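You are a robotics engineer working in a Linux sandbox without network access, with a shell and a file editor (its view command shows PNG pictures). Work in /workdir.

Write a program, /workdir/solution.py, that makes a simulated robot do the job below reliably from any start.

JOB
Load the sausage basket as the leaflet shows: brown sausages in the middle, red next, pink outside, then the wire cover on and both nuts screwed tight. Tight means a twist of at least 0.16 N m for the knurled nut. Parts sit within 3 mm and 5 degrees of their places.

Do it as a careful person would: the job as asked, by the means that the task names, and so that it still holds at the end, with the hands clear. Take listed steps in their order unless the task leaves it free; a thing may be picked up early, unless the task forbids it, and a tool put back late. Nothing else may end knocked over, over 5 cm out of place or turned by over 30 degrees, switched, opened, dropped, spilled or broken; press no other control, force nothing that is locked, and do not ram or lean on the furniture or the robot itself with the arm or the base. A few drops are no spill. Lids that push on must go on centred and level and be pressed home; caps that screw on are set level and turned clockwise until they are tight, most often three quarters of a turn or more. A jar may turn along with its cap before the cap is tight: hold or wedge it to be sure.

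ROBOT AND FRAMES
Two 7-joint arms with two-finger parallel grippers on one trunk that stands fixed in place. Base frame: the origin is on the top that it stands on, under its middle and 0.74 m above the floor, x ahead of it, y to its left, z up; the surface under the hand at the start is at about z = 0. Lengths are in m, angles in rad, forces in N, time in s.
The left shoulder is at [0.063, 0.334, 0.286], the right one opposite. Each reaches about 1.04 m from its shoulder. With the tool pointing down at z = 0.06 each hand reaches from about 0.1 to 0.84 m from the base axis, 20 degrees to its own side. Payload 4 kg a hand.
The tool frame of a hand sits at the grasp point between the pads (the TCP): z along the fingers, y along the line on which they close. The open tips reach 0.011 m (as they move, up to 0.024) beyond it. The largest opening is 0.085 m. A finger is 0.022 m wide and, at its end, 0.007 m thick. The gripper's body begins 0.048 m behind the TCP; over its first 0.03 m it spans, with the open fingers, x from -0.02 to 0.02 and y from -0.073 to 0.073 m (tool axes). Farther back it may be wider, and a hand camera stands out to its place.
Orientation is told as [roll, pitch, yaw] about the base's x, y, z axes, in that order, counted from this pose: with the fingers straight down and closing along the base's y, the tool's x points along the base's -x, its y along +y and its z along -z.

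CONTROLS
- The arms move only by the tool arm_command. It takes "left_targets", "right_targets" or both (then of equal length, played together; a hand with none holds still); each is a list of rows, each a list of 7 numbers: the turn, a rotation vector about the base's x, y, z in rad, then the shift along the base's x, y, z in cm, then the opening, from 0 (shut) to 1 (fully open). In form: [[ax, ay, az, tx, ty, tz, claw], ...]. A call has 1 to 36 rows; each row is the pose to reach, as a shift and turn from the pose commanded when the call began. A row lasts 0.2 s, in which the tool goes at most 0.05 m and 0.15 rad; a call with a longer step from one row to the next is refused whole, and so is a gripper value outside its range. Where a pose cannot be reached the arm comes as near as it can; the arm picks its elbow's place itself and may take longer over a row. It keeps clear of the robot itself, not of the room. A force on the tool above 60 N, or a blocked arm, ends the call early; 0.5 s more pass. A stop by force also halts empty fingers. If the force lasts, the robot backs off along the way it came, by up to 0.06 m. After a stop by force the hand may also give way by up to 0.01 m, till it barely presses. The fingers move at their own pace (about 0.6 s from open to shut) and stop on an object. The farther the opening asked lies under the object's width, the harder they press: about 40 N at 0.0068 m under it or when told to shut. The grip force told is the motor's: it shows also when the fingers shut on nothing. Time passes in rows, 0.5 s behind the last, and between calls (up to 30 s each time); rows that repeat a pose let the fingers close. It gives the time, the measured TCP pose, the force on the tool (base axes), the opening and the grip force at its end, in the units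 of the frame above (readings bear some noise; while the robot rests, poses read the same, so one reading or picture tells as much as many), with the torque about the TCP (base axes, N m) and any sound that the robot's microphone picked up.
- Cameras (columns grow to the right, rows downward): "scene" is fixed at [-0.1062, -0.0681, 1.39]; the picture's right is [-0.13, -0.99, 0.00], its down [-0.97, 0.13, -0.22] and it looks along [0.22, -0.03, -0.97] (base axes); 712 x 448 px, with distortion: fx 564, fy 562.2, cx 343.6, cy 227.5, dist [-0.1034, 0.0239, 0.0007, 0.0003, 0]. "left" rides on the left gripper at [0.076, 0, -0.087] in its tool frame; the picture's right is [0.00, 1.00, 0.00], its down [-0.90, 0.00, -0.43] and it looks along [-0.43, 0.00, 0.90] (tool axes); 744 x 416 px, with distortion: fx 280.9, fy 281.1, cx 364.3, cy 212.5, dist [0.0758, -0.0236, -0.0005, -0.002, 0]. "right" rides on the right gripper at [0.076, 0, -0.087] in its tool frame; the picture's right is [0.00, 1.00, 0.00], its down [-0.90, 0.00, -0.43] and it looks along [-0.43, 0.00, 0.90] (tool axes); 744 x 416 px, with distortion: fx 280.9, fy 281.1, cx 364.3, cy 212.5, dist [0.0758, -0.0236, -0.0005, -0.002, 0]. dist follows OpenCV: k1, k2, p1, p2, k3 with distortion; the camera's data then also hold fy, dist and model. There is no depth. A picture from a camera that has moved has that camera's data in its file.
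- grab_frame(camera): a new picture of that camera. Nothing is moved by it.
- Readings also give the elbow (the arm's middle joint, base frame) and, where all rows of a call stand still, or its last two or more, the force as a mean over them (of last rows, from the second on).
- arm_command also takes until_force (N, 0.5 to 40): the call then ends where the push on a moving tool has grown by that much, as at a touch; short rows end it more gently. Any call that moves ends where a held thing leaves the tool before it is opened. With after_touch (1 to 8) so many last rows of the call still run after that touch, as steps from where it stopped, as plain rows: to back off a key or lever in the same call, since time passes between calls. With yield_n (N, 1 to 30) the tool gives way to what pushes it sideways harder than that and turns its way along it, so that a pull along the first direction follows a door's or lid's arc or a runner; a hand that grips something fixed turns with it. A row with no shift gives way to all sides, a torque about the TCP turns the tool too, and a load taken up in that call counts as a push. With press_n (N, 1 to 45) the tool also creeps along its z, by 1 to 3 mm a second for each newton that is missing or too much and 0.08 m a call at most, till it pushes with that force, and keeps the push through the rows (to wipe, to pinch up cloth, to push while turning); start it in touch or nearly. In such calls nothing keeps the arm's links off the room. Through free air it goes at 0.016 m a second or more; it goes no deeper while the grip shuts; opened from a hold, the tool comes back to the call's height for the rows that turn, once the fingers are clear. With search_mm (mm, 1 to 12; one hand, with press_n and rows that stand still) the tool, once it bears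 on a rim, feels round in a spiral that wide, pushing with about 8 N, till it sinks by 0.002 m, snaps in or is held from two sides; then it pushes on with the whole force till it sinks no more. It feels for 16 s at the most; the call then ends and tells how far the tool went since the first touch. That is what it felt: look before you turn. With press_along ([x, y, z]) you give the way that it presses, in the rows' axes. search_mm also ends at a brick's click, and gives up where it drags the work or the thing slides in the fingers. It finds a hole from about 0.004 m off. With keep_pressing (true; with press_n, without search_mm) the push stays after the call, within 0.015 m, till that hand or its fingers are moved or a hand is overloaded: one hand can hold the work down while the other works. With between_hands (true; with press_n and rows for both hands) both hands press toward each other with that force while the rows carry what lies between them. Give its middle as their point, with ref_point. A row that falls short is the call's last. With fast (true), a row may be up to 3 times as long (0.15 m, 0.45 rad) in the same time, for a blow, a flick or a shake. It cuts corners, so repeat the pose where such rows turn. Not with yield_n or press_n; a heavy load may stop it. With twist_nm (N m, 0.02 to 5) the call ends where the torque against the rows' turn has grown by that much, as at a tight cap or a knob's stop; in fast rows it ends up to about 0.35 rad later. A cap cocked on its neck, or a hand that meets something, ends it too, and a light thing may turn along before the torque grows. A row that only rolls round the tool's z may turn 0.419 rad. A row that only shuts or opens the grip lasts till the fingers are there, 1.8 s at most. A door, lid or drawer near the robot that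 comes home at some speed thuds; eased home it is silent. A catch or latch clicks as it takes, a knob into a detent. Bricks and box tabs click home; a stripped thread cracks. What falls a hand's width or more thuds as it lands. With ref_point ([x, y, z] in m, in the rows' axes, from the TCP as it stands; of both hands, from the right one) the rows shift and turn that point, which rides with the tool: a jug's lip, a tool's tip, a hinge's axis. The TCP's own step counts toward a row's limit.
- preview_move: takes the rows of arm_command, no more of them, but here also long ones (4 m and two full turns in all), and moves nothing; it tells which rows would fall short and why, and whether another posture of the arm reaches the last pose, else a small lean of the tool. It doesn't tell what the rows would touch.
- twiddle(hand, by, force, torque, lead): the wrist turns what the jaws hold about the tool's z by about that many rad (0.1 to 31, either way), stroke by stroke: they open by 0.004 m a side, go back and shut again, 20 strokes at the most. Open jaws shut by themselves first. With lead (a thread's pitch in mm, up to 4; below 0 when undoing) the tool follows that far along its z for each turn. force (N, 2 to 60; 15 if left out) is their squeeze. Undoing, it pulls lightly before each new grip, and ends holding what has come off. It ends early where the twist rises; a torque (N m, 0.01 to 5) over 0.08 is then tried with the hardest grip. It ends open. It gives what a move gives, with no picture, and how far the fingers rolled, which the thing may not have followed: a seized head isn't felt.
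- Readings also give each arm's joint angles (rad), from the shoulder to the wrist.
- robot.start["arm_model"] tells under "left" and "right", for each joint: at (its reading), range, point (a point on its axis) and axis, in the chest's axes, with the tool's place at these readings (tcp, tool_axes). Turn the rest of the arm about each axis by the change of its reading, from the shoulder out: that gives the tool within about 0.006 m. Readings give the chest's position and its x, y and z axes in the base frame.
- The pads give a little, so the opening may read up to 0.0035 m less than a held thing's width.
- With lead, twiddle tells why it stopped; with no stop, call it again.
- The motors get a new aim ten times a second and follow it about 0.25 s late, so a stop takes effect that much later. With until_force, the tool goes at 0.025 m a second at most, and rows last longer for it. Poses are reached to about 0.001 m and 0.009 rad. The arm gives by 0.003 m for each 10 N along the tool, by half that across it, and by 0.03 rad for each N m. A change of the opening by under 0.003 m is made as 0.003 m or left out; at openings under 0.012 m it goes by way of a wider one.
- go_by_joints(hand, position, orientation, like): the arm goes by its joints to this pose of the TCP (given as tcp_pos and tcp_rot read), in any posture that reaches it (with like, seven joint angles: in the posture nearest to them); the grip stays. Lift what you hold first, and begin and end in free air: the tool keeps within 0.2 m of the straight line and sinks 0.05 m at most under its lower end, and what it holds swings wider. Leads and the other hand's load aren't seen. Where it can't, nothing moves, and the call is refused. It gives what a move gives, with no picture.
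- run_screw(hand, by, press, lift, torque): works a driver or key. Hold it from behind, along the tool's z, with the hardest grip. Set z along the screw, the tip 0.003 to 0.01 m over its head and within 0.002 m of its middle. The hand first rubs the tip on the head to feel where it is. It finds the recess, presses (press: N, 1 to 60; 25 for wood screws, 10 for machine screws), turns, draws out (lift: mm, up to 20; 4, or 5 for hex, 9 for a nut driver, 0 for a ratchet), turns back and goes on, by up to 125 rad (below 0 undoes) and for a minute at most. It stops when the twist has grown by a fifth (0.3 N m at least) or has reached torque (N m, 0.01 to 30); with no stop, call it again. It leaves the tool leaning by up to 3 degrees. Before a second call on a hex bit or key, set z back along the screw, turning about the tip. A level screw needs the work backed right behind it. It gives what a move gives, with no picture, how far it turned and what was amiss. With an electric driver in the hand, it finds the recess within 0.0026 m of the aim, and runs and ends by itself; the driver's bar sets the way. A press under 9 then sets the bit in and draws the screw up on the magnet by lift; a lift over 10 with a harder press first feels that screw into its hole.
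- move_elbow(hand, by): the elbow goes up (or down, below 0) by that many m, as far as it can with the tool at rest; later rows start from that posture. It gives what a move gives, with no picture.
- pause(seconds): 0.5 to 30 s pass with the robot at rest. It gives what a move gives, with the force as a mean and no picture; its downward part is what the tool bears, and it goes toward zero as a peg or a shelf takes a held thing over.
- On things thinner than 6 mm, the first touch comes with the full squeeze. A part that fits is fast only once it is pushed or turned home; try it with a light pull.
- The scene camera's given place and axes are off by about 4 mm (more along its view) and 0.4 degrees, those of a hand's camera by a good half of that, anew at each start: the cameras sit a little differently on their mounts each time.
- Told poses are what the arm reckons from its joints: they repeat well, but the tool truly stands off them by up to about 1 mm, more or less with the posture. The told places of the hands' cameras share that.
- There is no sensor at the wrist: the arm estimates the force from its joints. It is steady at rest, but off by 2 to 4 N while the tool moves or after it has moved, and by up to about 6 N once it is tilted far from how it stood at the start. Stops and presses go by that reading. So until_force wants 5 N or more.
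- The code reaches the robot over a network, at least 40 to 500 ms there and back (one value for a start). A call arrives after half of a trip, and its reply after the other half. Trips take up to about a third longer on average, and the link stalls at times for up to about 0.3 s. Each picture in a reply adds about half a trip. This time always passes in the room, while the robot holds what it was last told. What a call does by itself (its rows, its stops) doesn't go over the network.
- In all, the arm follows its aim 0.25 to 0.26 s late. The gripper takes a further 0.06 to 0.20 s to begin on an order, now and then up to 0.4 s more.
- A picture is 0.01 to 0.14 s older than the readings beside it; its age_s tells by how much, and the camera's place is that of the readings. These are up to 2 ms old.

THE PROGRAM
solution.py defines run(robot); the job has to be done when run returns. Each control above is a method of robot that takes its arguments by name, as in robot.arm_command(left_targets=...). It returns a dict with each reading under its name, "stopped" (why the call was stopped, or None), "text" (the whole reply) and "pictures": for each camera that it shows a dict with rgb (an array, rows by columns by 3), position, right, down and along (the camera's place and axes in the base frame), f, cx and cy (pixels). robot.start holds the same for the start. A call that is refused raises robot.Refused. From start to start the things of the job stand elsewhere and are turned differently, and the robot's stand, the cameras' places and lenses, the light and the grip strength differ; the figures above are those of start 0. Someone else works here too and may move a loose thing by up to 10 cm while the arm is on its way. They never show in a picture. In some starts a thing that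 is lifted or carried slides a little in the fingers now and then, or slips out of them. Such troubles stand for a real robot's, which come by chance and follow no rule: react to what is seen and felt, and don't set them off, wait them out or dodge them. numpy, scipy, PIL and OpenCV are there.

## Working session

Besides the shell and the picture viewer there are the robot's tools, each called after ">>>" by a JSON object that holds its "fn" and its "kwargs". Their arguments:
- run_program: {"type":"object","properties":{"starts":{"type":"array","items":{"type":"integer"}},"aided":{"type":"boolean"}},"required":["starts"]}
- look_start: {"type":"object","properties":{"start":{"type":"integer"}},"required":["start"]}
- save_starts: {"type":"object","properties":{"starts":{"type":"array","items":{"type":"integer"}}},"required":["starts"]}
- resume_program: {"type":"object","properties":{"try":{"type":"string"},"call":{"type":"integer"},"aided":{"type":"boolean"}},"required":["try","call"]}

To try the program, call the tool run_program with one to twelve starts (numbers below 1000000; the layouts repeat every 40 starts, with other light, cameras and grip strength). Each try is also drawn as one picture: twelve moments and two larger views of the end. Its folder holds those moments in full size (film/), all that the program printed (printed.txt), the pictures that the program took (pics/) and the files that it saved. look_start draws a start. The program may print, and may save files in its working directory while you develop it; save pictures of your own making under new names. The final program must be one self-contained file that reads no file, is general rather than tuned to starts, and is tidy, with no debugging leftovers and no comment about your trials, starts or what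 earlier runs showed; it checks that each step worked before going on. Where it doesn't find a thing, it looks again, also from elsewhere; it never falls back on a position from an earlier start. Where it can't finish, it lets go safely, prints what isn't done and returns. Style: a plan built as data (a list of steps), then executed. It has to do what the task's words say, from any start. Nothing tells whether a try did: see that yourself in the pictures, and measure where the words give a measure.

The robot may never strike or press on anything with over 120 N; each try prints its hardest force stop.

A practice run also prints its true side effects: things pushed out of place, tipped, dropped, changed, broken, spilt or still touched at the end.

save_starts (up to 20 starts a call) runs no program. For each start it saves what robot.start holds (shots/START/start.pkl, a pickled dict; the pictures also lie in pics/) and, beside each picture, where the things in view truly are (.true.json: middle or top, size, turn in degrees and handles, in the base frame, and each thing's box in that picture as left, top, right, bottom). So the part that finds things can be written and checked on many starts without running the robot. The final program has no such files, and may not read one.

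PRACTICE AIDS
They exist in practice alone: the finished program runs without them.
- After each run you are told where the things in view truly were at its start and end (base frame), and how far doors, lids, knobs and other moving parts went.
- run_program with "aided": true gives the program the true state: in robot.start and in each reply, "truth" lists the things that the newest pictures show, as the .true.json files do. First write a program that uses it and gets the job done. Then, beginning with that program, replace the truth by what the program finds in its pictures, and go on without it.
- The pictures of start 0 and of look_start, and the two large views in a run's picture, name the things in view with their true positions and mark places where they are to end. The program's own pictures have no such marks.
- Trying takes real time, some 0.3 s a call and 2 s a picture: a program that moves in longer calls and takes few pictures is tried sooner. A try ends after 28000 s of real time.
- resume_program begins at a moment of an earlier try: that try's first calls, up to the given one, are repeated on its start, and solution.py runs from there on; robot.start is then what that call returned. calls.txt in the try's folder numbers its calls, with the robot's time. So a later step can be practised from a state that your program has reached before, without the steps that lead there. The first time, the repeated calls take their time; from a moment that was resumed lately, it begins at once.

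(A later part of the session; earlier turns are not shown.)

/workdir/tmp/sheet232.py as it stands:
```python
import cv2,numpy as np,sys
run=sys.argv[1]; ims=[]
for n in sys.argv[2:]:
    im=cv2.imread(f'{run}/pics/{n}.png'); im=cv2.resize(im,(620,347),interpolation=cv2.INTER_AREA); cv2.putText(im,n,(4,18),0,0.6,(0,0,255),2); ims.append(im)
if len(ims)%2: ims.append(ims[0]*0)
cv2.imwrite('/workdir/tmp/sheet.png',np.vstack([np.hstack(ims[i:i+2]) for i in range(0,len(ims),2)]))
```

View /workdir/tmp/g.png

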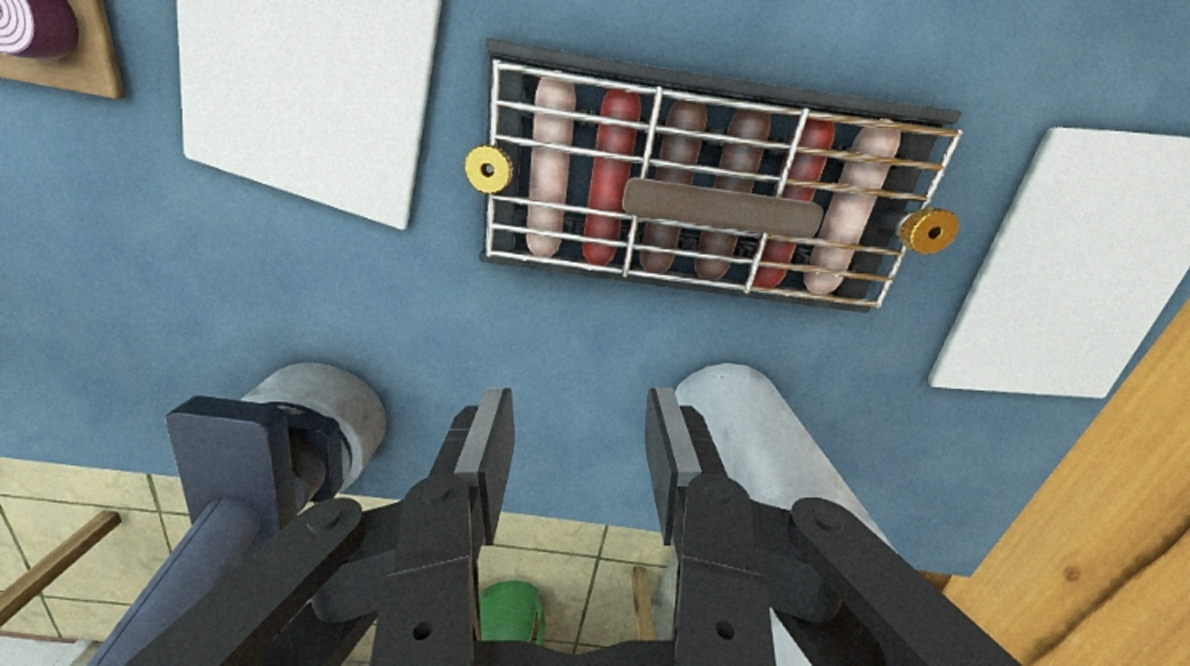

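>>> {"fn": "run_program", "kwargs": {"starts": [235,246,247,248,249,250,251,252,253,254,255,256]}}

```text
start 235: the program ran to its end; ended at 945 s after 404 calls; force stops 0; side effects: none; picture: runs/051_start235/film.png
truly, at the start (base frame, m): sausage basket middle [0.27, -0.471, 0.026], turned -90.0 degrees; pork sausage middle [0.351, -0.215, 0.02], turned -24.0 degrees; chorizo sausage middle [0.163, -0.24, 0.019], turned 73.0 degrees; beef sausage middle [0.262, -0.236, 0.02], turned 2.0 degrees; beef sausage middle [0.46, -0.742, 0.012], turned 89.0 degrees; chorizo sausage middle [0.315, -0.727, 0.02], turned -10.0 degrees; pork sausage middle [0.125, -0.679, 0.012], turned 16.0 degrees; wire cover middle [0.442, -0.461, 0.022], turned -91.0 degrees; knurled nut middle [0.419, -0.196, 0.008], turned 118.0 degrees; knurled nut middle [0.078, -0.436, 0.008], turned -23.0 degrees; corn wheel middle [0.33, -0.072, 0.023], turned 110.0 degrees; courgette slice middle [0.406, -0.072, 0.022], turned -130.0 degrees; corn wheel middle [0.406, 0.003, 0.023], turned -170.0 degrees; onion slice middle [0.33, 0.003, 0.02], turned 70.0 degrees; vegetable board middle [0.33, 0.003, 0.004], turned -90.0 degrees; onion slice middle [0.254, -0.072, 0.02], turned -10.0 degrees
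truly, at the end (base frame, m): sausage basket middle [0.27, -0.47, 0.026], turned -90.0 degrees; pork sausage middle [0.269, -0.565, 0.026], turned -90.0 degrees; chorizo sausage middle [0.269, -0.412, 0.026], turned 90.0 degrees; beef sausage middle [0.27, -0.451, 0.026], turned -90.0 degrees; beef sausage middle [0.27, -0.489, 0.026], turned -90.0 degrees; chorizo sausage middle [0.269, -0.527, 0.026], turned 90.0 degrees; pork sausage middle [0.271, -0.376, 0.026], turned -90.0 degrees; wire cover middle [0.27, -0.471, 0.061], turned 90.0 degrees; knurled nut middle [0.269, -0.597, 0.051], turned 80.0 degrees; knurled nut middle [0.271, -0.343, 0.051], turned -15.0 degrees
the red is not where it was
the nut is not where it was

start 246: the program ran to its end; ended at 1017 s after 415 calls; force stops 0; side effects: none; picture: runs/051_start246/film.png
truly, at the start (base frame, m): sausage basket middle [0.266, -0.058, 0.026], turned -95.0 degrees; pork sausage middle [0.304, 0.201, 0.02], turned -8.0 degrees; chorizo sausage middle [0.159, 0.236, 0.02], turned -42.0 degrees; beef sausage middle [0.244, 0.204, 0.02], turned -3.0 degrees; beef sausage middle [0.348, -0.314, 0.02], turned 8.0 degrees; chorizo sausage middle [0.288, -0.316, 0.02], turned 3.0 degrees; pork sausage middle [0.098, -0.178, 0.012], turned -44.0 degrees; wire cover middle [0.43, -0.072, 0.022], turned -86.0 degrees; knurled nut middle [0.41, 0.157, 0.008], turned 0.0 degrees; knurled nut middle [0.437, -0.368, 0.008], turned -122.0 degrees; meat board middle [0.288, -0.316, 0.004], turned -87.0 degrees; leaflet middle [0.614, -0.044, 0.133], turned -91.0 degrees; courgette slice middle [0.406, 0.328, 0.022], turned -130.0 degrees; corn wheel middle [0.33, 0.328, 0.023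], turned 110.0 degrees; meat board middle [0.244, 0.204, 0.004], turned -93.0 degrees; corn wheel middle [0.406, 0.403, 0.023], turned -170.0 degrees
truly, at the end (base frame, m): sausage basket middle [0.265, -0.06, 0.026], turned -95.0 degrees; pork sausage middle [0.272, 0.034, 0.026], turned 85.0 degrees; chorizo sausage middle [0.268, -0.003, 0.026], turned -94.0 degrees; beef sausage middle [0.266, -0.042, 0.026], turned -95.0 degrees; beef sausage middle [0.263, -0.079, 0.026], turned 85.0 degrees; chorizo sausage middle [0.259, -0.117, 0.026], turned 85.0 degrees; pork sausage middle [0.256, -0.155, 0.026], turned -96.0 degrees; wire cover middle [0.265, -0.061, 0.061], turned -95.0 degrees; knurled nut middle [0.275, 0.066, 0.051], turned -6.0 degrees; knurled nut middle [0.254, -0.187, 0.051], turned -147.0 degrees
stopped (left hand): the held thing left the tool; the commanded pose is now the measured one
the nut is not in the fingers
the nut is not where it was
stopped (right hand): the held thing left the tool; the commanded pose is now the measured one
the nut is not in the fingers

start 247: the program ran to its end; ended at 994 s after 422 calls; force stops 0; side effects: none; picture: runs/051_start247/film.png
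truly, at the start (base frame, m): sausage basket middle [0.234, -0.08, 0.026], turned -91.0 degrees; pork sausage middle [0.387, 0.162, 0.02], turned -81.0 degrees; chorizo sausage middle [0.373, 0.26, 0.012], turned 99.0 degrees; beef sausage middle [0.266, 0.143, 0.02], turned 140.0 degrees; beef sausage middle [0.278, -0.325, 0.02], turned -2.0 degrees; chorizo sausage middle [0.429, -0.386, 0.012], turned -95.0 degrees; pork sausage middle [0.158, -0.311, 0.02], turned -12.0 degrees; wire cover middle [0.412, -0.069, 0.022], turned -89.0 degrees; knurled nut middle [0.142, 0.182, 0.008], turned -138.0 degrees; knurled nut middle [0.383, -0.248, 0.008], turned -4.0 degrees; leaflet middle [0.606, 0.041, 0.133], turned -91.0 degrees; meat board middle [0.305, 0.161, 0.004], turned -88.0 degrees; courgette slice middle [0.406, 0.328, 0.022], turned -130.0 degrees; corn wheel middle [0.33, 0.328, 0.023], turned 110.0 degrees; onion slice middle [0.254, 0.328, 0.02], turned -10.0 degrees; corn wheel middle [0.406, 0.403, 0.023], turned -170.0 degrees
truly, at the end (base frame, m): sausage basket middle [0.234, -0.08, 0.026], turned -92.0 degrees; pork sausage middle [0.237, 0.015, 0.026], turned -91.0 degrees; chorizo sausage middle [0.235, -0.022, 0.026], turned 88.0 degrees; beef sausage middle [0.234, -0.06, 0.026], turned -92.0 degrees; beef sausage middle [0.233, -0.098, 0.026], turned -92.0 degrees; chorizo sausage middle [0.232, -0.137, 0.026], turned 88.0 degrees; pork sausage middle [0.231, -0.174, 0.026], turned -92.0 degrees; wire cover middle [0.233, -0.08, 0.061], turned -92.0 degrees; knurled nut middle [0.23, -0.207, 0.051], turned -84.0 degrees; knurled nut middle [0.237, 0.047, 0.051], turned -21.0 degrees
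stopped (left hand): the held thing left the tool; the commanded pose is now the measured one
the brown is not in the fingers

start 248: the program ran to its end; ended at 1027 s after 449 calls; force stops 0; side effects: none; picture: runs/051_start248/film.png
truly, at the start (base frame, m): sausage basket middle [0.198, -0.27, 0.026], turned -92.0 degrees; pork sausage middle [0.283, -0.05, 0.02], turned 177.0 degrees; chorizo sausage middle [0.167, 0.011, 0.02], turned 17.0 degrees; beef sausage middle [0.235, -0.032, 0.02], turned 0.0 degrees; beef sausage middle [0.292, -0.543, 0.02], turned 6.0 degrees; chorizo sausage middle [0.232, -0.544, 0.02], turned 1.0 degrees; pork sausage middle [0.164, -0.516, 0.02], turned -155.0 degrees; wire cover middle [0.395, -0.193, 0.022], turned -90.0 degrees; knurled nut middle [0.369, 0.024, 0.008], turned 2.0 degrees; knurled nut middle [0.394, -0.417, 0.008], turned 156.0 degrees; courgette slice middle [0.356, 0.128, 0.022], turned -130.0 degrees; meat board middle [0.232, -0.544, 0.004], turned -89.0 degrees; meat board middle [0.235, -0.032, 0.004], turned -90.0 degrees; corn wheel middle [0.28, 0.128, 0.023], turned 110.0 degrees; corn wheel middle [0.356, 0.203, 0.023], turned -170.0 degrees; onion slice middle [0.204, 0.128, 0.02], turned -10.0 degrees
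truly, at the end (base frame, m): sausage basket middle [0.198, -0.27, 0.026], turned -92.0 degrees; pork sausage middle [0.201, -0.175, 0.026], turned -92.0 degrees; chorizo sausage middle [0.199, -0.212, 0.026], turned 88.0 degrees; beef sausage middle [0.199, -0.251, 0.026], turned 88.0 degrees; beef sausage middle [0.197, -0.289, 0.026], turned -92.0 degrees; chorizo sausage middle [0.196, -0.327, 0.026], turned -92.0 degrees; pork sausage middle [0.196, -0.365, 0.026], turned -92.0 degrees; wire cover middle [0.198, -0.27, 0.061], turned -92.0 degrees; knurled nut middle [0.202, -0.143, 0.051], turned 6.0 degrees; knurled nut middle [0.193, -0.397, 0.051], turned 99.0 degrees

start 249: the program ran to its end; ended at 1004 s after 383 calls; force stops 0; side effects: none; picture: runs/051_start249/film.png
truly, at the start (base frame, m): sausage basket middle [0.246, -0.272, 0.026], turned -77.0 degrees; pork sausage middle [0.531, -0.039, 0.012], turned -86.0 degrees; chorizo sausage middle [0.183, -0.061, 0.017], turned 108.0 degrees; beef sausage middle [0.291, -0.007, 0.02], turned 4.0 degrees; beef sausage middle [0.436, -0.508, 0.012], turned -148.0 degrees; chorizo sausage middle [0.286, -0.522, 0.02], turned 3.0 degrees; pork sausage middle [0.226, -0.525, 0.02], turned -2.0 degrees; wire cover middle [0.413, -0.273, 0.022], turned -87.0 degrees; knurled nut middle [0.111, 0.012, 0.008], turned -164.0 degrees; knurled nut middle [0.125, -0.412, 0.008], turned -3.0 degrees; leaflet middle [0.596, -0.285, 0.133], turned -90.0 degrees; meat board middle [0.286, -0.522, 0.004], turned -87.0 degrees; courgette slice middle [0.406, 0.128, 0.022], turned -130.0 degrees; meat board middle [0.291, -0.007, 0.004], turned -86.0 degrees; corn wheel middle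 [0.33, 0.128, 0.023], turned 110.0 degrees; corn wheel middle [0.406, 0.203, 0.023], turned -170.0 degrees
truly, at the end (base frame, m): sausage basket middle [0.246, -0.272, 0.026], turned -77.0 degrees; pork sausage middle [0.267, -0.365, 0.026], turned 102.0 degrees; chorizo sausage middle [0.234, -0.216, 0.026], turned 103.0 degrees; beef sausage middle [0.242, -0.254, 0.026], turned 103.0 degrees; beef sausage middle [0.25, -0.29, 0.026], turned 103.0 degrees; chorizo sausage middle [0.258, -0.328, 0.026], turned -77.0 degrees; pork sausage middle [0.225, -0.18, 0.026], turned -77.0 degrees; wire cover middle [0.246, -0.273, 0.061], turned -77.0 degrees; knurled nut middle [0.218, -0.148, 0.051], turned -142.0 degrees; knurled nut middle [0.274, -0.396, 0.051], turned 41.0 degrees

start 250: the program ran to its end; ended at 916 s after 363 calls; force stops 0; side effects: none; picture: runs/051_start250/film.png
truly, at the start (base frame, m): sausage basket middle [0.257, -0.082, 0.026], turned -94.0 degrees; pork sausage middle [0.334, 0.205, 0.02], turned -6.0 degrees; chorizo sausage middle [0.26, 0.222, 0.02], turned 154.0 degrees; beef sausage middle [0.082, -0.126, 0.012], turned -28.0 degrees; beef sausage middle [0.401, -0.332, 0.012], turned -18.0 degrees; chorizo sausage middle [0.451, -0.321, 0.012], turned -157.0 degrees; pork sausage middle [0.193, -0.302, 0.02], turned 72.0 degrees; wire cover middle [0.442, -0.059, 0.022], turned -88.0 degrees; knurled nut middle [0.436, 0.141, 0.008], turned -97.0 degrees; knurled nut middle [0.46, -0.226, 0.008], turned -89.0 degrees; leaflet middle [0.613, -0.09, 0.133], turned -89.0 degrees; meat board middle [0.273, -0.324, 0.004], turned -94.0 degrees; courgette slice middle [0.406, 0.328, 0.022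], turned -130.0 degrees; meat board middle [0.282, 0.188, 0.004], turned -90.0 degrees
truly, at the end (base frame, m): sausage basket middle [0.257, -0.082, 0.026], turned -94.0 degrees; pork sausage middle [0.249, -0.176, 0.026], turned 85.0 degrees; chorizo sausage middle [0.261, -0.025, 0.026], turned 86.0 degrees; beef sausage middle [0.256, -0.1, 0.026], turned -94.0 degrees; beef sausage middle [0.258, -0.064, 0.026], turned -94.0 degrees; chorizo sausage middle [0.252, -0.139, 0.026], turned -94.0 degrees; pork sausage middle [0.263, 0.013, 0.026], turned 86.0 degrees; wire cover middle [0.256, -0.082, 0.061], turned -94.0 degrees; knurled nut middle [0.266, 0.045, 0.051], turned -152.0 degrees; knurled nut middle [0.247, -0.208, 0.051], turned 127.0 degrees

start 251: the program ran to its end; ended at 924 s after 369 calls; force stops 0; side effects: none; picture: runs/051_start251/film.png
truly, at the start (base frame, m): sausage basket middle [0.257, -0.173, 0.026], turned -91.0 degrees; pork sausage middle [0.441, 0.09, 0.012], turned -152.0 degrees; chorizo sausage middle [0.105, 0.161, 0.012], turned -163.0 degrees; beef sausage middle [0.285, 0.068, 0.02], turned 0.0 degrees; beef sausage middle [0.309, -0.407, 0.02], turned 2.0 degrees; chorizo sausage middle [0.249, -0.404, 0.02], turned -3.0 degrees; pork sausage middle [0.13, -0.201, 0.012], turned -6.0 degrees; wire cover middle [0.401, -0.166, 0.022], turned -92.0 degrees; knurled nut middle [0.547, 0.075, 0.008], turned 42.0 degrees; knurled nut middle [0.381, -0.472, 0.008], turned -19.0 degrees; meat board middle [0.285, 0.068, 0.004], turned -90.0 degrees; leaflet middle [0.579, -0.191, 0.133], turned -90.0 degrees; courgette slice middle [0.406, 0.228, 0.022], turned -130.0 degrees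; corn wheel middle [0.33, 0.228, 0.023], turned 110.0 degrees; onion slice middle [0.254, 0.228, 0.02], turned -10.0 degrees; meat board middle [0.249, -0.404, 0.004], turned -93.0 degrees
truly, at the end (base frame, m): sausage basket middle [0.257, -0.173, 0.026], turned -92.0 degrees; pork sausage middle [0.259, -0.078, 0.026], turned -92.0 degrees; chorizo sausage middle [0.259, -0.115, 0.026], turned -92.0 degrees; beef sausage middle [0.256, -0.192, 0.026], turned 89.0 degrees; beef sausage middle [0.258, -0.153, 0.026], turned -92.0 degrees; chorizo sausage middle [0.256, -0.229, 0.026], turned 89.0 degrees; pork sausage middle [0.254, -0.267, 0.026], turned -92.0 degrees; wire cover middle [0.257, -0.173, 0.061], turned -92.0 degrees; knurled nut middle [0.261, -0.046, 0.051], turned -3.0 degrees; knurled nut middle [0.254, -0.3, 0.051], turned -94.0 degrees
the red is not where it was

start 252: the program ran to its end; ended at 872 s after 366 calls; force stops 0; side effects: none; picture: runs/051_start252/film.png
truly, at the start (base frame, m): sausage basket middle [0.271, -0.061, 0.026], turned -86.0 degrees; pork sausage middle [0.448, 0.203, 0.017], turned -84.0 degrees; chorizo sausage middle [0.267, 0.195, 0.02], turned -6.0 degrees; beef sausage middle [0.326, 0.183, 0.02], turned -11.0 degrees; beef sausage middle [0.341, -0.333, 0.02], turned 2.0 degrees; chorizo sausage middle [0.48, -0.357, 0.012], turned -95.0 degrees; pork sausage middle [0.07, -0.129, 0.012], turned -20.0 degrees; wire cover middle [0.417, -0.096, 0.022], turned -91.0 degrees; knurled nut middle [0.112, 0.174, 0.008], turned -129.0 degrees; knurled nut middle [0.436, -0.284, 0.008], turned 95.0 degrees; leaflet middle [0.614, -0.07, 0.133], turned -90.0 degrees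; meat board middle [0.326, 0.183, 0.004], turned -101.0 degrees; meat board middle [0.281, -0.33, 0.004], turned -93.0 degrees; courgette slice middle [0.406, 0.328, 0.022], turned -130.0 degrees; corn wheel middle [0.33, 0.328, 0.023], turned 110.0 degrees; corn wheel middle [0.406, 0.403, 0.023], turned -170.0 degrees
truly, at the end (base frame, m): sausage basket middle [0.27, -0.061, 0.026], turned -86.0 degrees; pork sausage middle [0.265, 0.033, 0.026], turned -86.0 degrees; chorizo sausage middle [0.266, -0.004, 0.026], turned -86.0 degrees; beef sausage middle [0.269, -0.043, 0.026], turned -86.0 degrees; beef sausage middle [0.271, -0.079, 0.026], turned -86.0 degrees; chorizo sausage middle [0.274, -0.117, 0.026], turned -86.0 degrees; pork sausage middle [0.277, -0.156, 0.026], turned -86.0 degrees; wire cover middle [0.271, -0.061, 0.061], turned -86.0 degrees; knurled nut middle [0.262, 0.066, 0.051], turned -179.0 degrees; knurled nut middle [0.279, -0.188, 0.051], turned 49.0 degrees

start 253: the program ran to its end; ended at 1137 s after 446 calls; force stops 0; side effects: none; picture: runs/051_start253/film.png
truly, at the start (base frame, m): sausage basket middle [0.223, -0.462, 0.026], turned -82.0 degrees; pork sausage middle [0.412, -0.218, 0.012], turned -168.0 degrees; chorizo sausage middle [0.204, -0.169, 0.02], turned 38.0 degrees; beef sausage middle [0.28, -0.215, 0.02], turned 0.0 degrees; beef sausage middle [0.268, -0.735, 0.02], turned -5.0 degrees; chorizo sausage middle [0.208, -0.725, 0.02], turned -10.0 degrees; pork sausage middle [0.131, -0.683, 0.02], turned 145.0 degrees; wire cover middle [0.397, -0.535, 0.022], turned -90.0 degrees; knurled nut middle [0.457, -0.216, 0.008], turned 69.0 degrees; knurled nut middle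 [0.424, -0.737, 0.008], turned 34.0 degrees; courgette slice middle [0.406, -0.072, 0.022], turned -130.0 degrees; corn wheel middle [0.406, 0.003, 0.023], turned -170.0 degrees; meat board middle [0.208, -0.725, 0.004], turned -100.0 degrees; leaflet middle [0.614, 0.205, 0.133], turned -90.0 degrees; onion slice middle [0.406, 0.078, 0.02], turned 150.0 degrees; corn wheel middle [0.33, -0.072, 0.023], turned 110.0 degrees
truly, at the end (base frame, m): 
stopped in row 5 (right hand): the held thing left the tool; the commanded pose is now the measured one
the cover is not in the fingers
stopped (right hand): the held thing left the tool; the commanded pose is now the measured one
the nut is not in the fingers
stopped (left hand): the held thing left the tool; the commanded pose is now the measured one
the nut is not in the fingers

start 254: the program ran to its end; ended at 943 s after 398 calls; force stops 0; side effects: none; picture: runs/051_start254/film.png
truly, at the start (base frame, m): sausage basket middle [0.253, -0.064, 0.026], turned -91.0 degrees; pork sausage middle [0.322, 0.213, 0.02], turned 176.0 degrees; chorizo sausage middle [0.194, 0.184, 0.02], turned 143.0 degrees; beef sausage middle [0.278, 0.163, 0.02], turned 1.0 degrees; beef sausage middle [0.391, -0.299, 0.018], turned -84.0 degrees; chorizo sausage middle [0.268, -0.338, 0.02], turned -2.0 degrees; pork sausage middle [0.089, -0.149, 0.012], turned 152.0 degrees; wire cover middle [0.393, -0.067, 0.022], turned -89.0 degrees; knurled nut middle [0.439, 0.208, 0.008], turned 106.0 degrees; knurled nut middle [0.58, -0.29, 0.008], turned 2.0 degrees; leaflet middle [0.603, -0.015, 0.133], turned -90.0 degrees; meat board middle [0.293, -0.326, 0.004], turned -84.0 degrees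; courgette slice middle [0.406, 0.328, 0.022], turned -130.0 degrees; meat board middle [0.278, 0.163, 0.004], turned -89.0 degrees; corn wheel middle [0.33, 0.328, 0.023], turned 110.0 degrees; corn wheel middle [0.406, 0.403, 0.023], turned -170.0 degrees
truly, at the end (base frame, m): sausage basket middle [0.253, -0.066, 0.026], turned -91.0 degrees; pork sausage middle [0.256, 0.029, 0.026], turned 90.0 degrees; chorizo sausage middle [0.254, -0.009, 0.026], turned 89.0 degrees; beef sausage middle [0.254, -0.047, 0.026], turned 89.0 degrees; beef sausage middle [0.253, -0.085, 0.026], turned 89.0 degrees; chorizo sausage middle [0.252, -0.123, 0.026], turned -91.0 degrees; pork sausage middle [0.251, -0.16, 0.026], turned 89.0 degrees; wire cover middle [0.253, -0.065, 0.061], turned -91.0 degrees; knurled nut middle [0.256, 0.061, 0.051], turned 92.0 degrees; knurled nut middle [0.251, -0.193, 0.051], turned -161.0 degrees

start 255: the program ran to its end; ended at 1819 s after 659 calls; force stops 0; side effects: none; picture: runs/051_start255/film.png
truly, at the start (base frame, m): sausage basket middle [0.235, -0.367, 0.026], turned -84.0 degrees; pork sausage middle [0.294, -0.091, 0.02], turned -5.0 degrees; chorizo sausage middle [0.143, -0.087, 0.02], turned 95.0 degrees; beef sausage middle [0.234, -0.091, 0.02], turned 0.0 degrees; beef sausage middle [0.253, -0.61, 0.02], turned 17.0 degrees; chorizo sausage middle [0.515, -0.671, 0.012], turned 12.0 degrees; wire cover middle [0.42, -0.344, 0.022], turned -96.0 degrees; knurled nut middle [0.446, -0.111, 0.008], turned -2.0 degrees; knurled nut middle [0.381, -0.597, 0.008], turned -56.0 degrees; courgette slice middle [0.406, 0.028, 0.022], turned -130.0 degrees; corn wheel middle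 [0.406, 0.103, 0.023], turned -170.0 degrees; corn wheel middle [0.33, 0.028, 0.023], turned 110.0 degrees; meat board middle [0.195, -0.623, 0.004], turned -78.0 degrees; leaflet middle [0.604, -0.378, 0.133], turned -90.0 degrees; onion slice middle [0.33, 0.103, 0.02], turned 70.0 degrees; onion slice middle [0.406, 0.178, 0.02], turned 150.0 degrees
truly, at the end (base frame, m): sausage basket middle [0.236, -0.366, 0.026], turned -84.0 degrees; pork sausage middle [0.226, -0.272, 0.026], turned 97.0 degrees; chorizo sausage middle [0.229, -0.309, 0.026], turned 96.0 degrees; beef sausage middle [0.238, -0.385, 0.026], turned -84.0 degrees; beef sausage middle [0.233, -0.348, 0.026], turned -84.0 degrees; chorizo sausage middle [0.242, -0.421, 0.026], turned -84.0 degrees; pork sausage middle [0.246, -0.461, 0.026], turned -84.0 degrees; wire cover middle [0.235, -0.366, 0.061], turned -84.0 degrees; knurled nut middle [0.222, -0.239, 0.051], turned -84.0 degrees; knurled nut middle [0.25, -0.492, 0.051], turned -126.0 degrees
not found: pink
stopped in row 5 (left hand): the held thing left the tool; the commanded pose is now the measured one
the red is not in the fingers
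stopped in row 5 (left hand): the held thing left the tool; the commanded pose is now the measured one
the nut is not in the fingers
the nut is not where it was
something is in the fingers' way at the nut
the nut is not where it was
stopped (right hand): the held thing left the tool; the commanded pose is now the measured one
the nut is not in the fingers
the nut is not where it was
stopped (right hand): the held thing left the tool; the commanded pose is now the measured one
the nut is not in the fingers
stopped in row 5 (right hand): the held thing left the tool; the commanded pose is now the measured one
the nut is not in the fingers

start 256: the program ran to its end; ended at 2634 s after 805 calls; force stops 0; side effects: sb beef1 on the floor; picture: runs/051_start256/film.png
truly, at the start (base frame, m): sausage basket middle [0.236, -0.063, 0.026], turned -82.0 degrees; pork sausage middle [0.297, 0.171, 0.02], turned -16.0 degrees; chorizo sausage middle [0.168, 0.25, 0.02], turned 162.0 degrees; beef sausage middle [0.238, 0.183, 0.02], turned -11.0 degrees; beef sausage middle [0.395, -0.304, 0.02], turned 160.0 degrees; chorizo sausage middle [0.311, -0.323, 0.02], turned 7.0 degrees; pork sausage middle [0.256, -0.301, 0.02], turned 5.0 degrees; wire cover middle [0.413, -0.089, 0.022], turned -89.0 degrees; knurled nut middle [0.398, 0.133, 0.008], turned -102.0 degrees; knurled nut middle [0.551, -0.344, 0.008], turned -64.0 degrees; leaflet middle [0.597, -0.07, 0.133], turned -85.0 degrees; meat board middle [0.311, -0.323, 0.004], turned -83.0 degrees; courgette slice middle [0.406, 0.328, 0.022], turned -130.0 degrees; corn wheel middle [0.33, 0.328, 0.023], turned 110.0 degrees
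truly, at the end (base frame, m): sausage basket middle [0.236, -0.063, 0.026], turned -82.0 degrees; pork sausage middle [0.297, 0.171, 0.02], turned -16.0 degrees; chorizo sausage middle [0.168, 0.25, 0.02], turned 162.0 degrees; beef sausage middle [0.234, -0.045, 0.026], turned 98.0 degrees; chorizo sausage middle [0.311, -0.323, 0.02], turned 7.0 degrees; pork sausage middle [0.256, -0.301, 0.02], turned 5.0 degrees; wire cover middle [0.413, -0.089, 0.022], turned -89.0 degrees; knurled nut middle [0.398, 0.133, 0.008], turned -102.0 degrees; knurled nut middle [0.551, -0.344, 0.008], turned -64.0 degrees
stopped in row 5 (left hand): the held thing left the tool; the commanded pose is now the measured one
the brown is not in the fingers
not found: brown
not found: brown
not found: brown
not found: brown
not found: brown
not found: brown
not found: brown
go_by_joints was refused: it found no way there; nothing moved
not found: brown
not found: brown
not found: brown
the arm came to another posture
not found: brown
the arm came to another posture
not found: brown
no clear way for the arm
not found: brown
no clear way for the arm
not found: brown
go_by_joints was refused: it found no way there; nothing moved
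not found: brown
not found: brown
not found: brown
not found: brown
not found: brown
not found: brown
the arm came to another posture
not found: brown
not found: brown
not found: brown
not found: brown
not found: brown
not found: brown
not found: brown
not found: brown
Not done: brown sausages in the middle
Not done: red sausages next to them
Not done: pink sausages outside
Not done: wire cover on the studs
Not done: nuts started on the studs
Not done: nuts screwed tight
```

View /workdir/runs/051_start253/film.png

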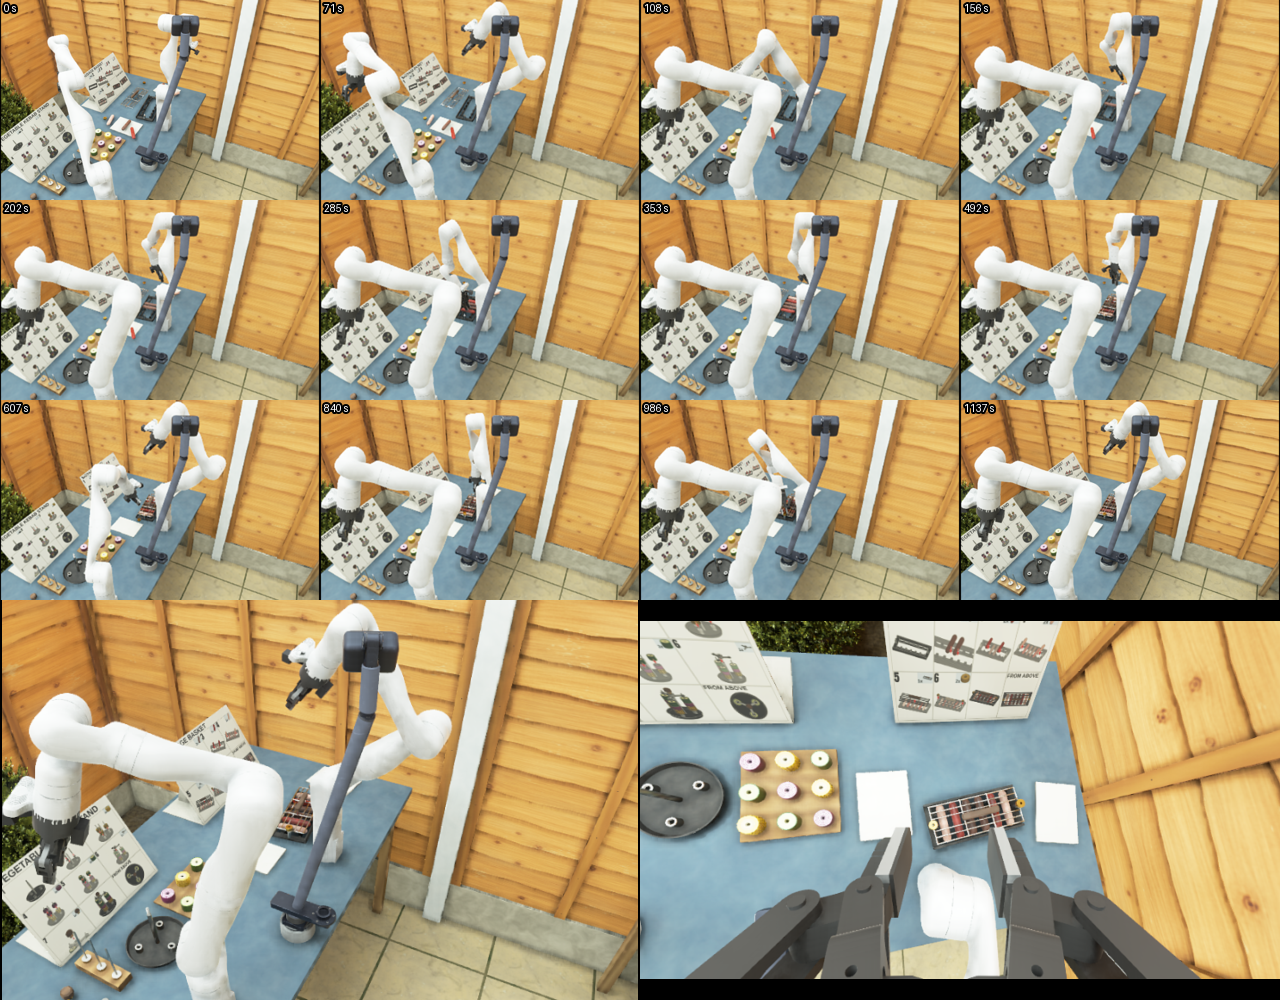

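```bash
cd /workdir; cp solution.py final_051.py; rm -rf tmp/src_051; cp -r src tmp/src_051; sed -n 1,110p runs/051_start256/calls.txt | awk '{printf "%s:%s:%s  ",$1,$2,$4}'; echo; grep -n stop runs/051_start256/calls.txt | head; ls runs/051_start256/pics/*.png | head -40 | xargs -n1 basename | tr '\n' ' '
```

```text
1:25.7:go_by_joints  2:30.3:go_by_joints  3:32.2:go_by_joints  4:34.1:go_by_joints  5:34.2:grab_frame  6:42.1:go_by_joints  7:44.8:go_by_joints  8:44.9:grab_frame  9:48.0:grab_frame  10:54.4:go_by_joints  11:57.1:go_by_joints  12:57.2:grab_frame  13:61.0:go_by_joints  14:61.1:grab_frame  15:64.1:arm_command  16:68.4:go_by_joints  17:72.0:go_by_joints  18:74.7:go_by_joints  19:77.0:go_by_joints  20:78.7:go_by_joints  21:78.7:grab_frame  22:82.3:arm_command  23:82.3:grab_frame  24:85.0:arm_command  25:87.5:arm_command  26:88.7:arm_command  27:90.1:arm_command  28:91.7:arm_command  29:95.8:go_by_joints  30:99.8:go_by_joints  31:99.9:grab_frame  32:102.8:arm_command  33:102.8:grab_frame  34:104.4:arm_command  35:106.6:arm_command  36:107.6:arm_command  37:109.0:arm_command  38:110.0:arm_command  39:111.6:arm_command  40:113.3:go_by_joints  41:113.4:grab_frame  42:116.3:arm_command  43:120.8:go_by_joints  44:125.2:go_by_joints  45:128.1:go_by_joints  46:130.8:go_by_joints  47:130.8:grab_frame  48:133.3:arm_command  49:133.4:grab_frame  50:135.8:arm_command  51:138.3:arm_command  52:139.3:arm_command  53:140.7:arm_command  54:142.1:arm_command  55:143.1:arm_command  56:147.7:go_by_joints  57:147.8:grab_frame  58:156.2:go_by_joints  59:156.3:grab_frame  60:160.6:grab_frame  61:166.3:go_by_joints  62:167.9:go_by_joints  63:168.0:grab_frame  64:169.6:grab_frame  65:173.8:go_by_joints  66:176.4:go_by_joints  67:178.8:go_by_joints  68:182.7:go_by_joints  69:186.6:go_by_joints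  70:186.6:grab_frame  71:189.7:grab_frame  72:196.2:go_by_joints  73:199.6:go_by_joints  74:199.7:grab_frame  75:206.4:go_by_joints  76:206.4:grab_frame  77:213.6:go_by_joints  78:216.7:go_by_joints  79:216.8:grab_frame  80:224.5:go_by_joints  81:224.6:grab_frame  82:227.5:grab_frame  83:235.9:go_by_joints  84:240.3:go_by_joints  85:243.2:go_by_joints  86:246.1:go_by_joints  87:246.2:grab_frame  88:250.1:grab_frame  89:256.3:go_by_joints  90:259.1:go_by_joints  91:262.4:go_by_joints  92:265.3:go_by_joints  93:266.9:go_by_joints  94:266.9:grab_frame  95:270.2:grab_frame  96:277.4:go_by_joints  97:277.4:grab_frame  98:283.8:go_by_joints  99:283.9:grab_frame  100:290.0:go_by_joints  101:292.5:go_by_joints  102:292.6:grab_frame  103:300.0:go_by_joints  104:300.1:grab_frame  105:303.6:grab_frame  106:309.5:go_by_joints  107:312.0:go_by_joints  108:316.2:go_by_joints  109:320.3:go_by_joints  110:320.4:grab_frame  
000_left.png 000_right.png 000_scene.png 007_left.png 011_left.png 012_scene.png 016_left.png 019_left.png 028_right.png 031_right.png 041_right.png 044_right.png 053_right.png 061_left.png 064_left.png 073_left.png 076_left.png 077_scene.png 080_left.png 081_scene.png 088_right.png 089_scene.png 092_right.png 095_right.png 098_right.png 101_right.png 102_scene.png 108_left.png 109_scene.png 116_right.png 117_scene.png 119_right.png 121_right.png 125_right.png 127_right.png 128_scene.png 134_left.png 135_scene.png 141_right.png 142_scene.png 
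```

```bash
cd /workdir; python tmp/sheet232.py runs/051_start256 061_left 064_left 073_left 076_left 077_scene ../../051_start253/pics/$(basename $(ls runs/051_start253/pics/*.png | tail -1) .png); ls runs/051_start256/film
```

```text
00_0s.png
01_320s.png
02_931s.png
03_1365s.png
04_1589s.png
05_1823s.png
06_2061s.png
07_2160s.png
08_2261s.png
09_2388s.png
10_2526s.png
11_2634s.png
```

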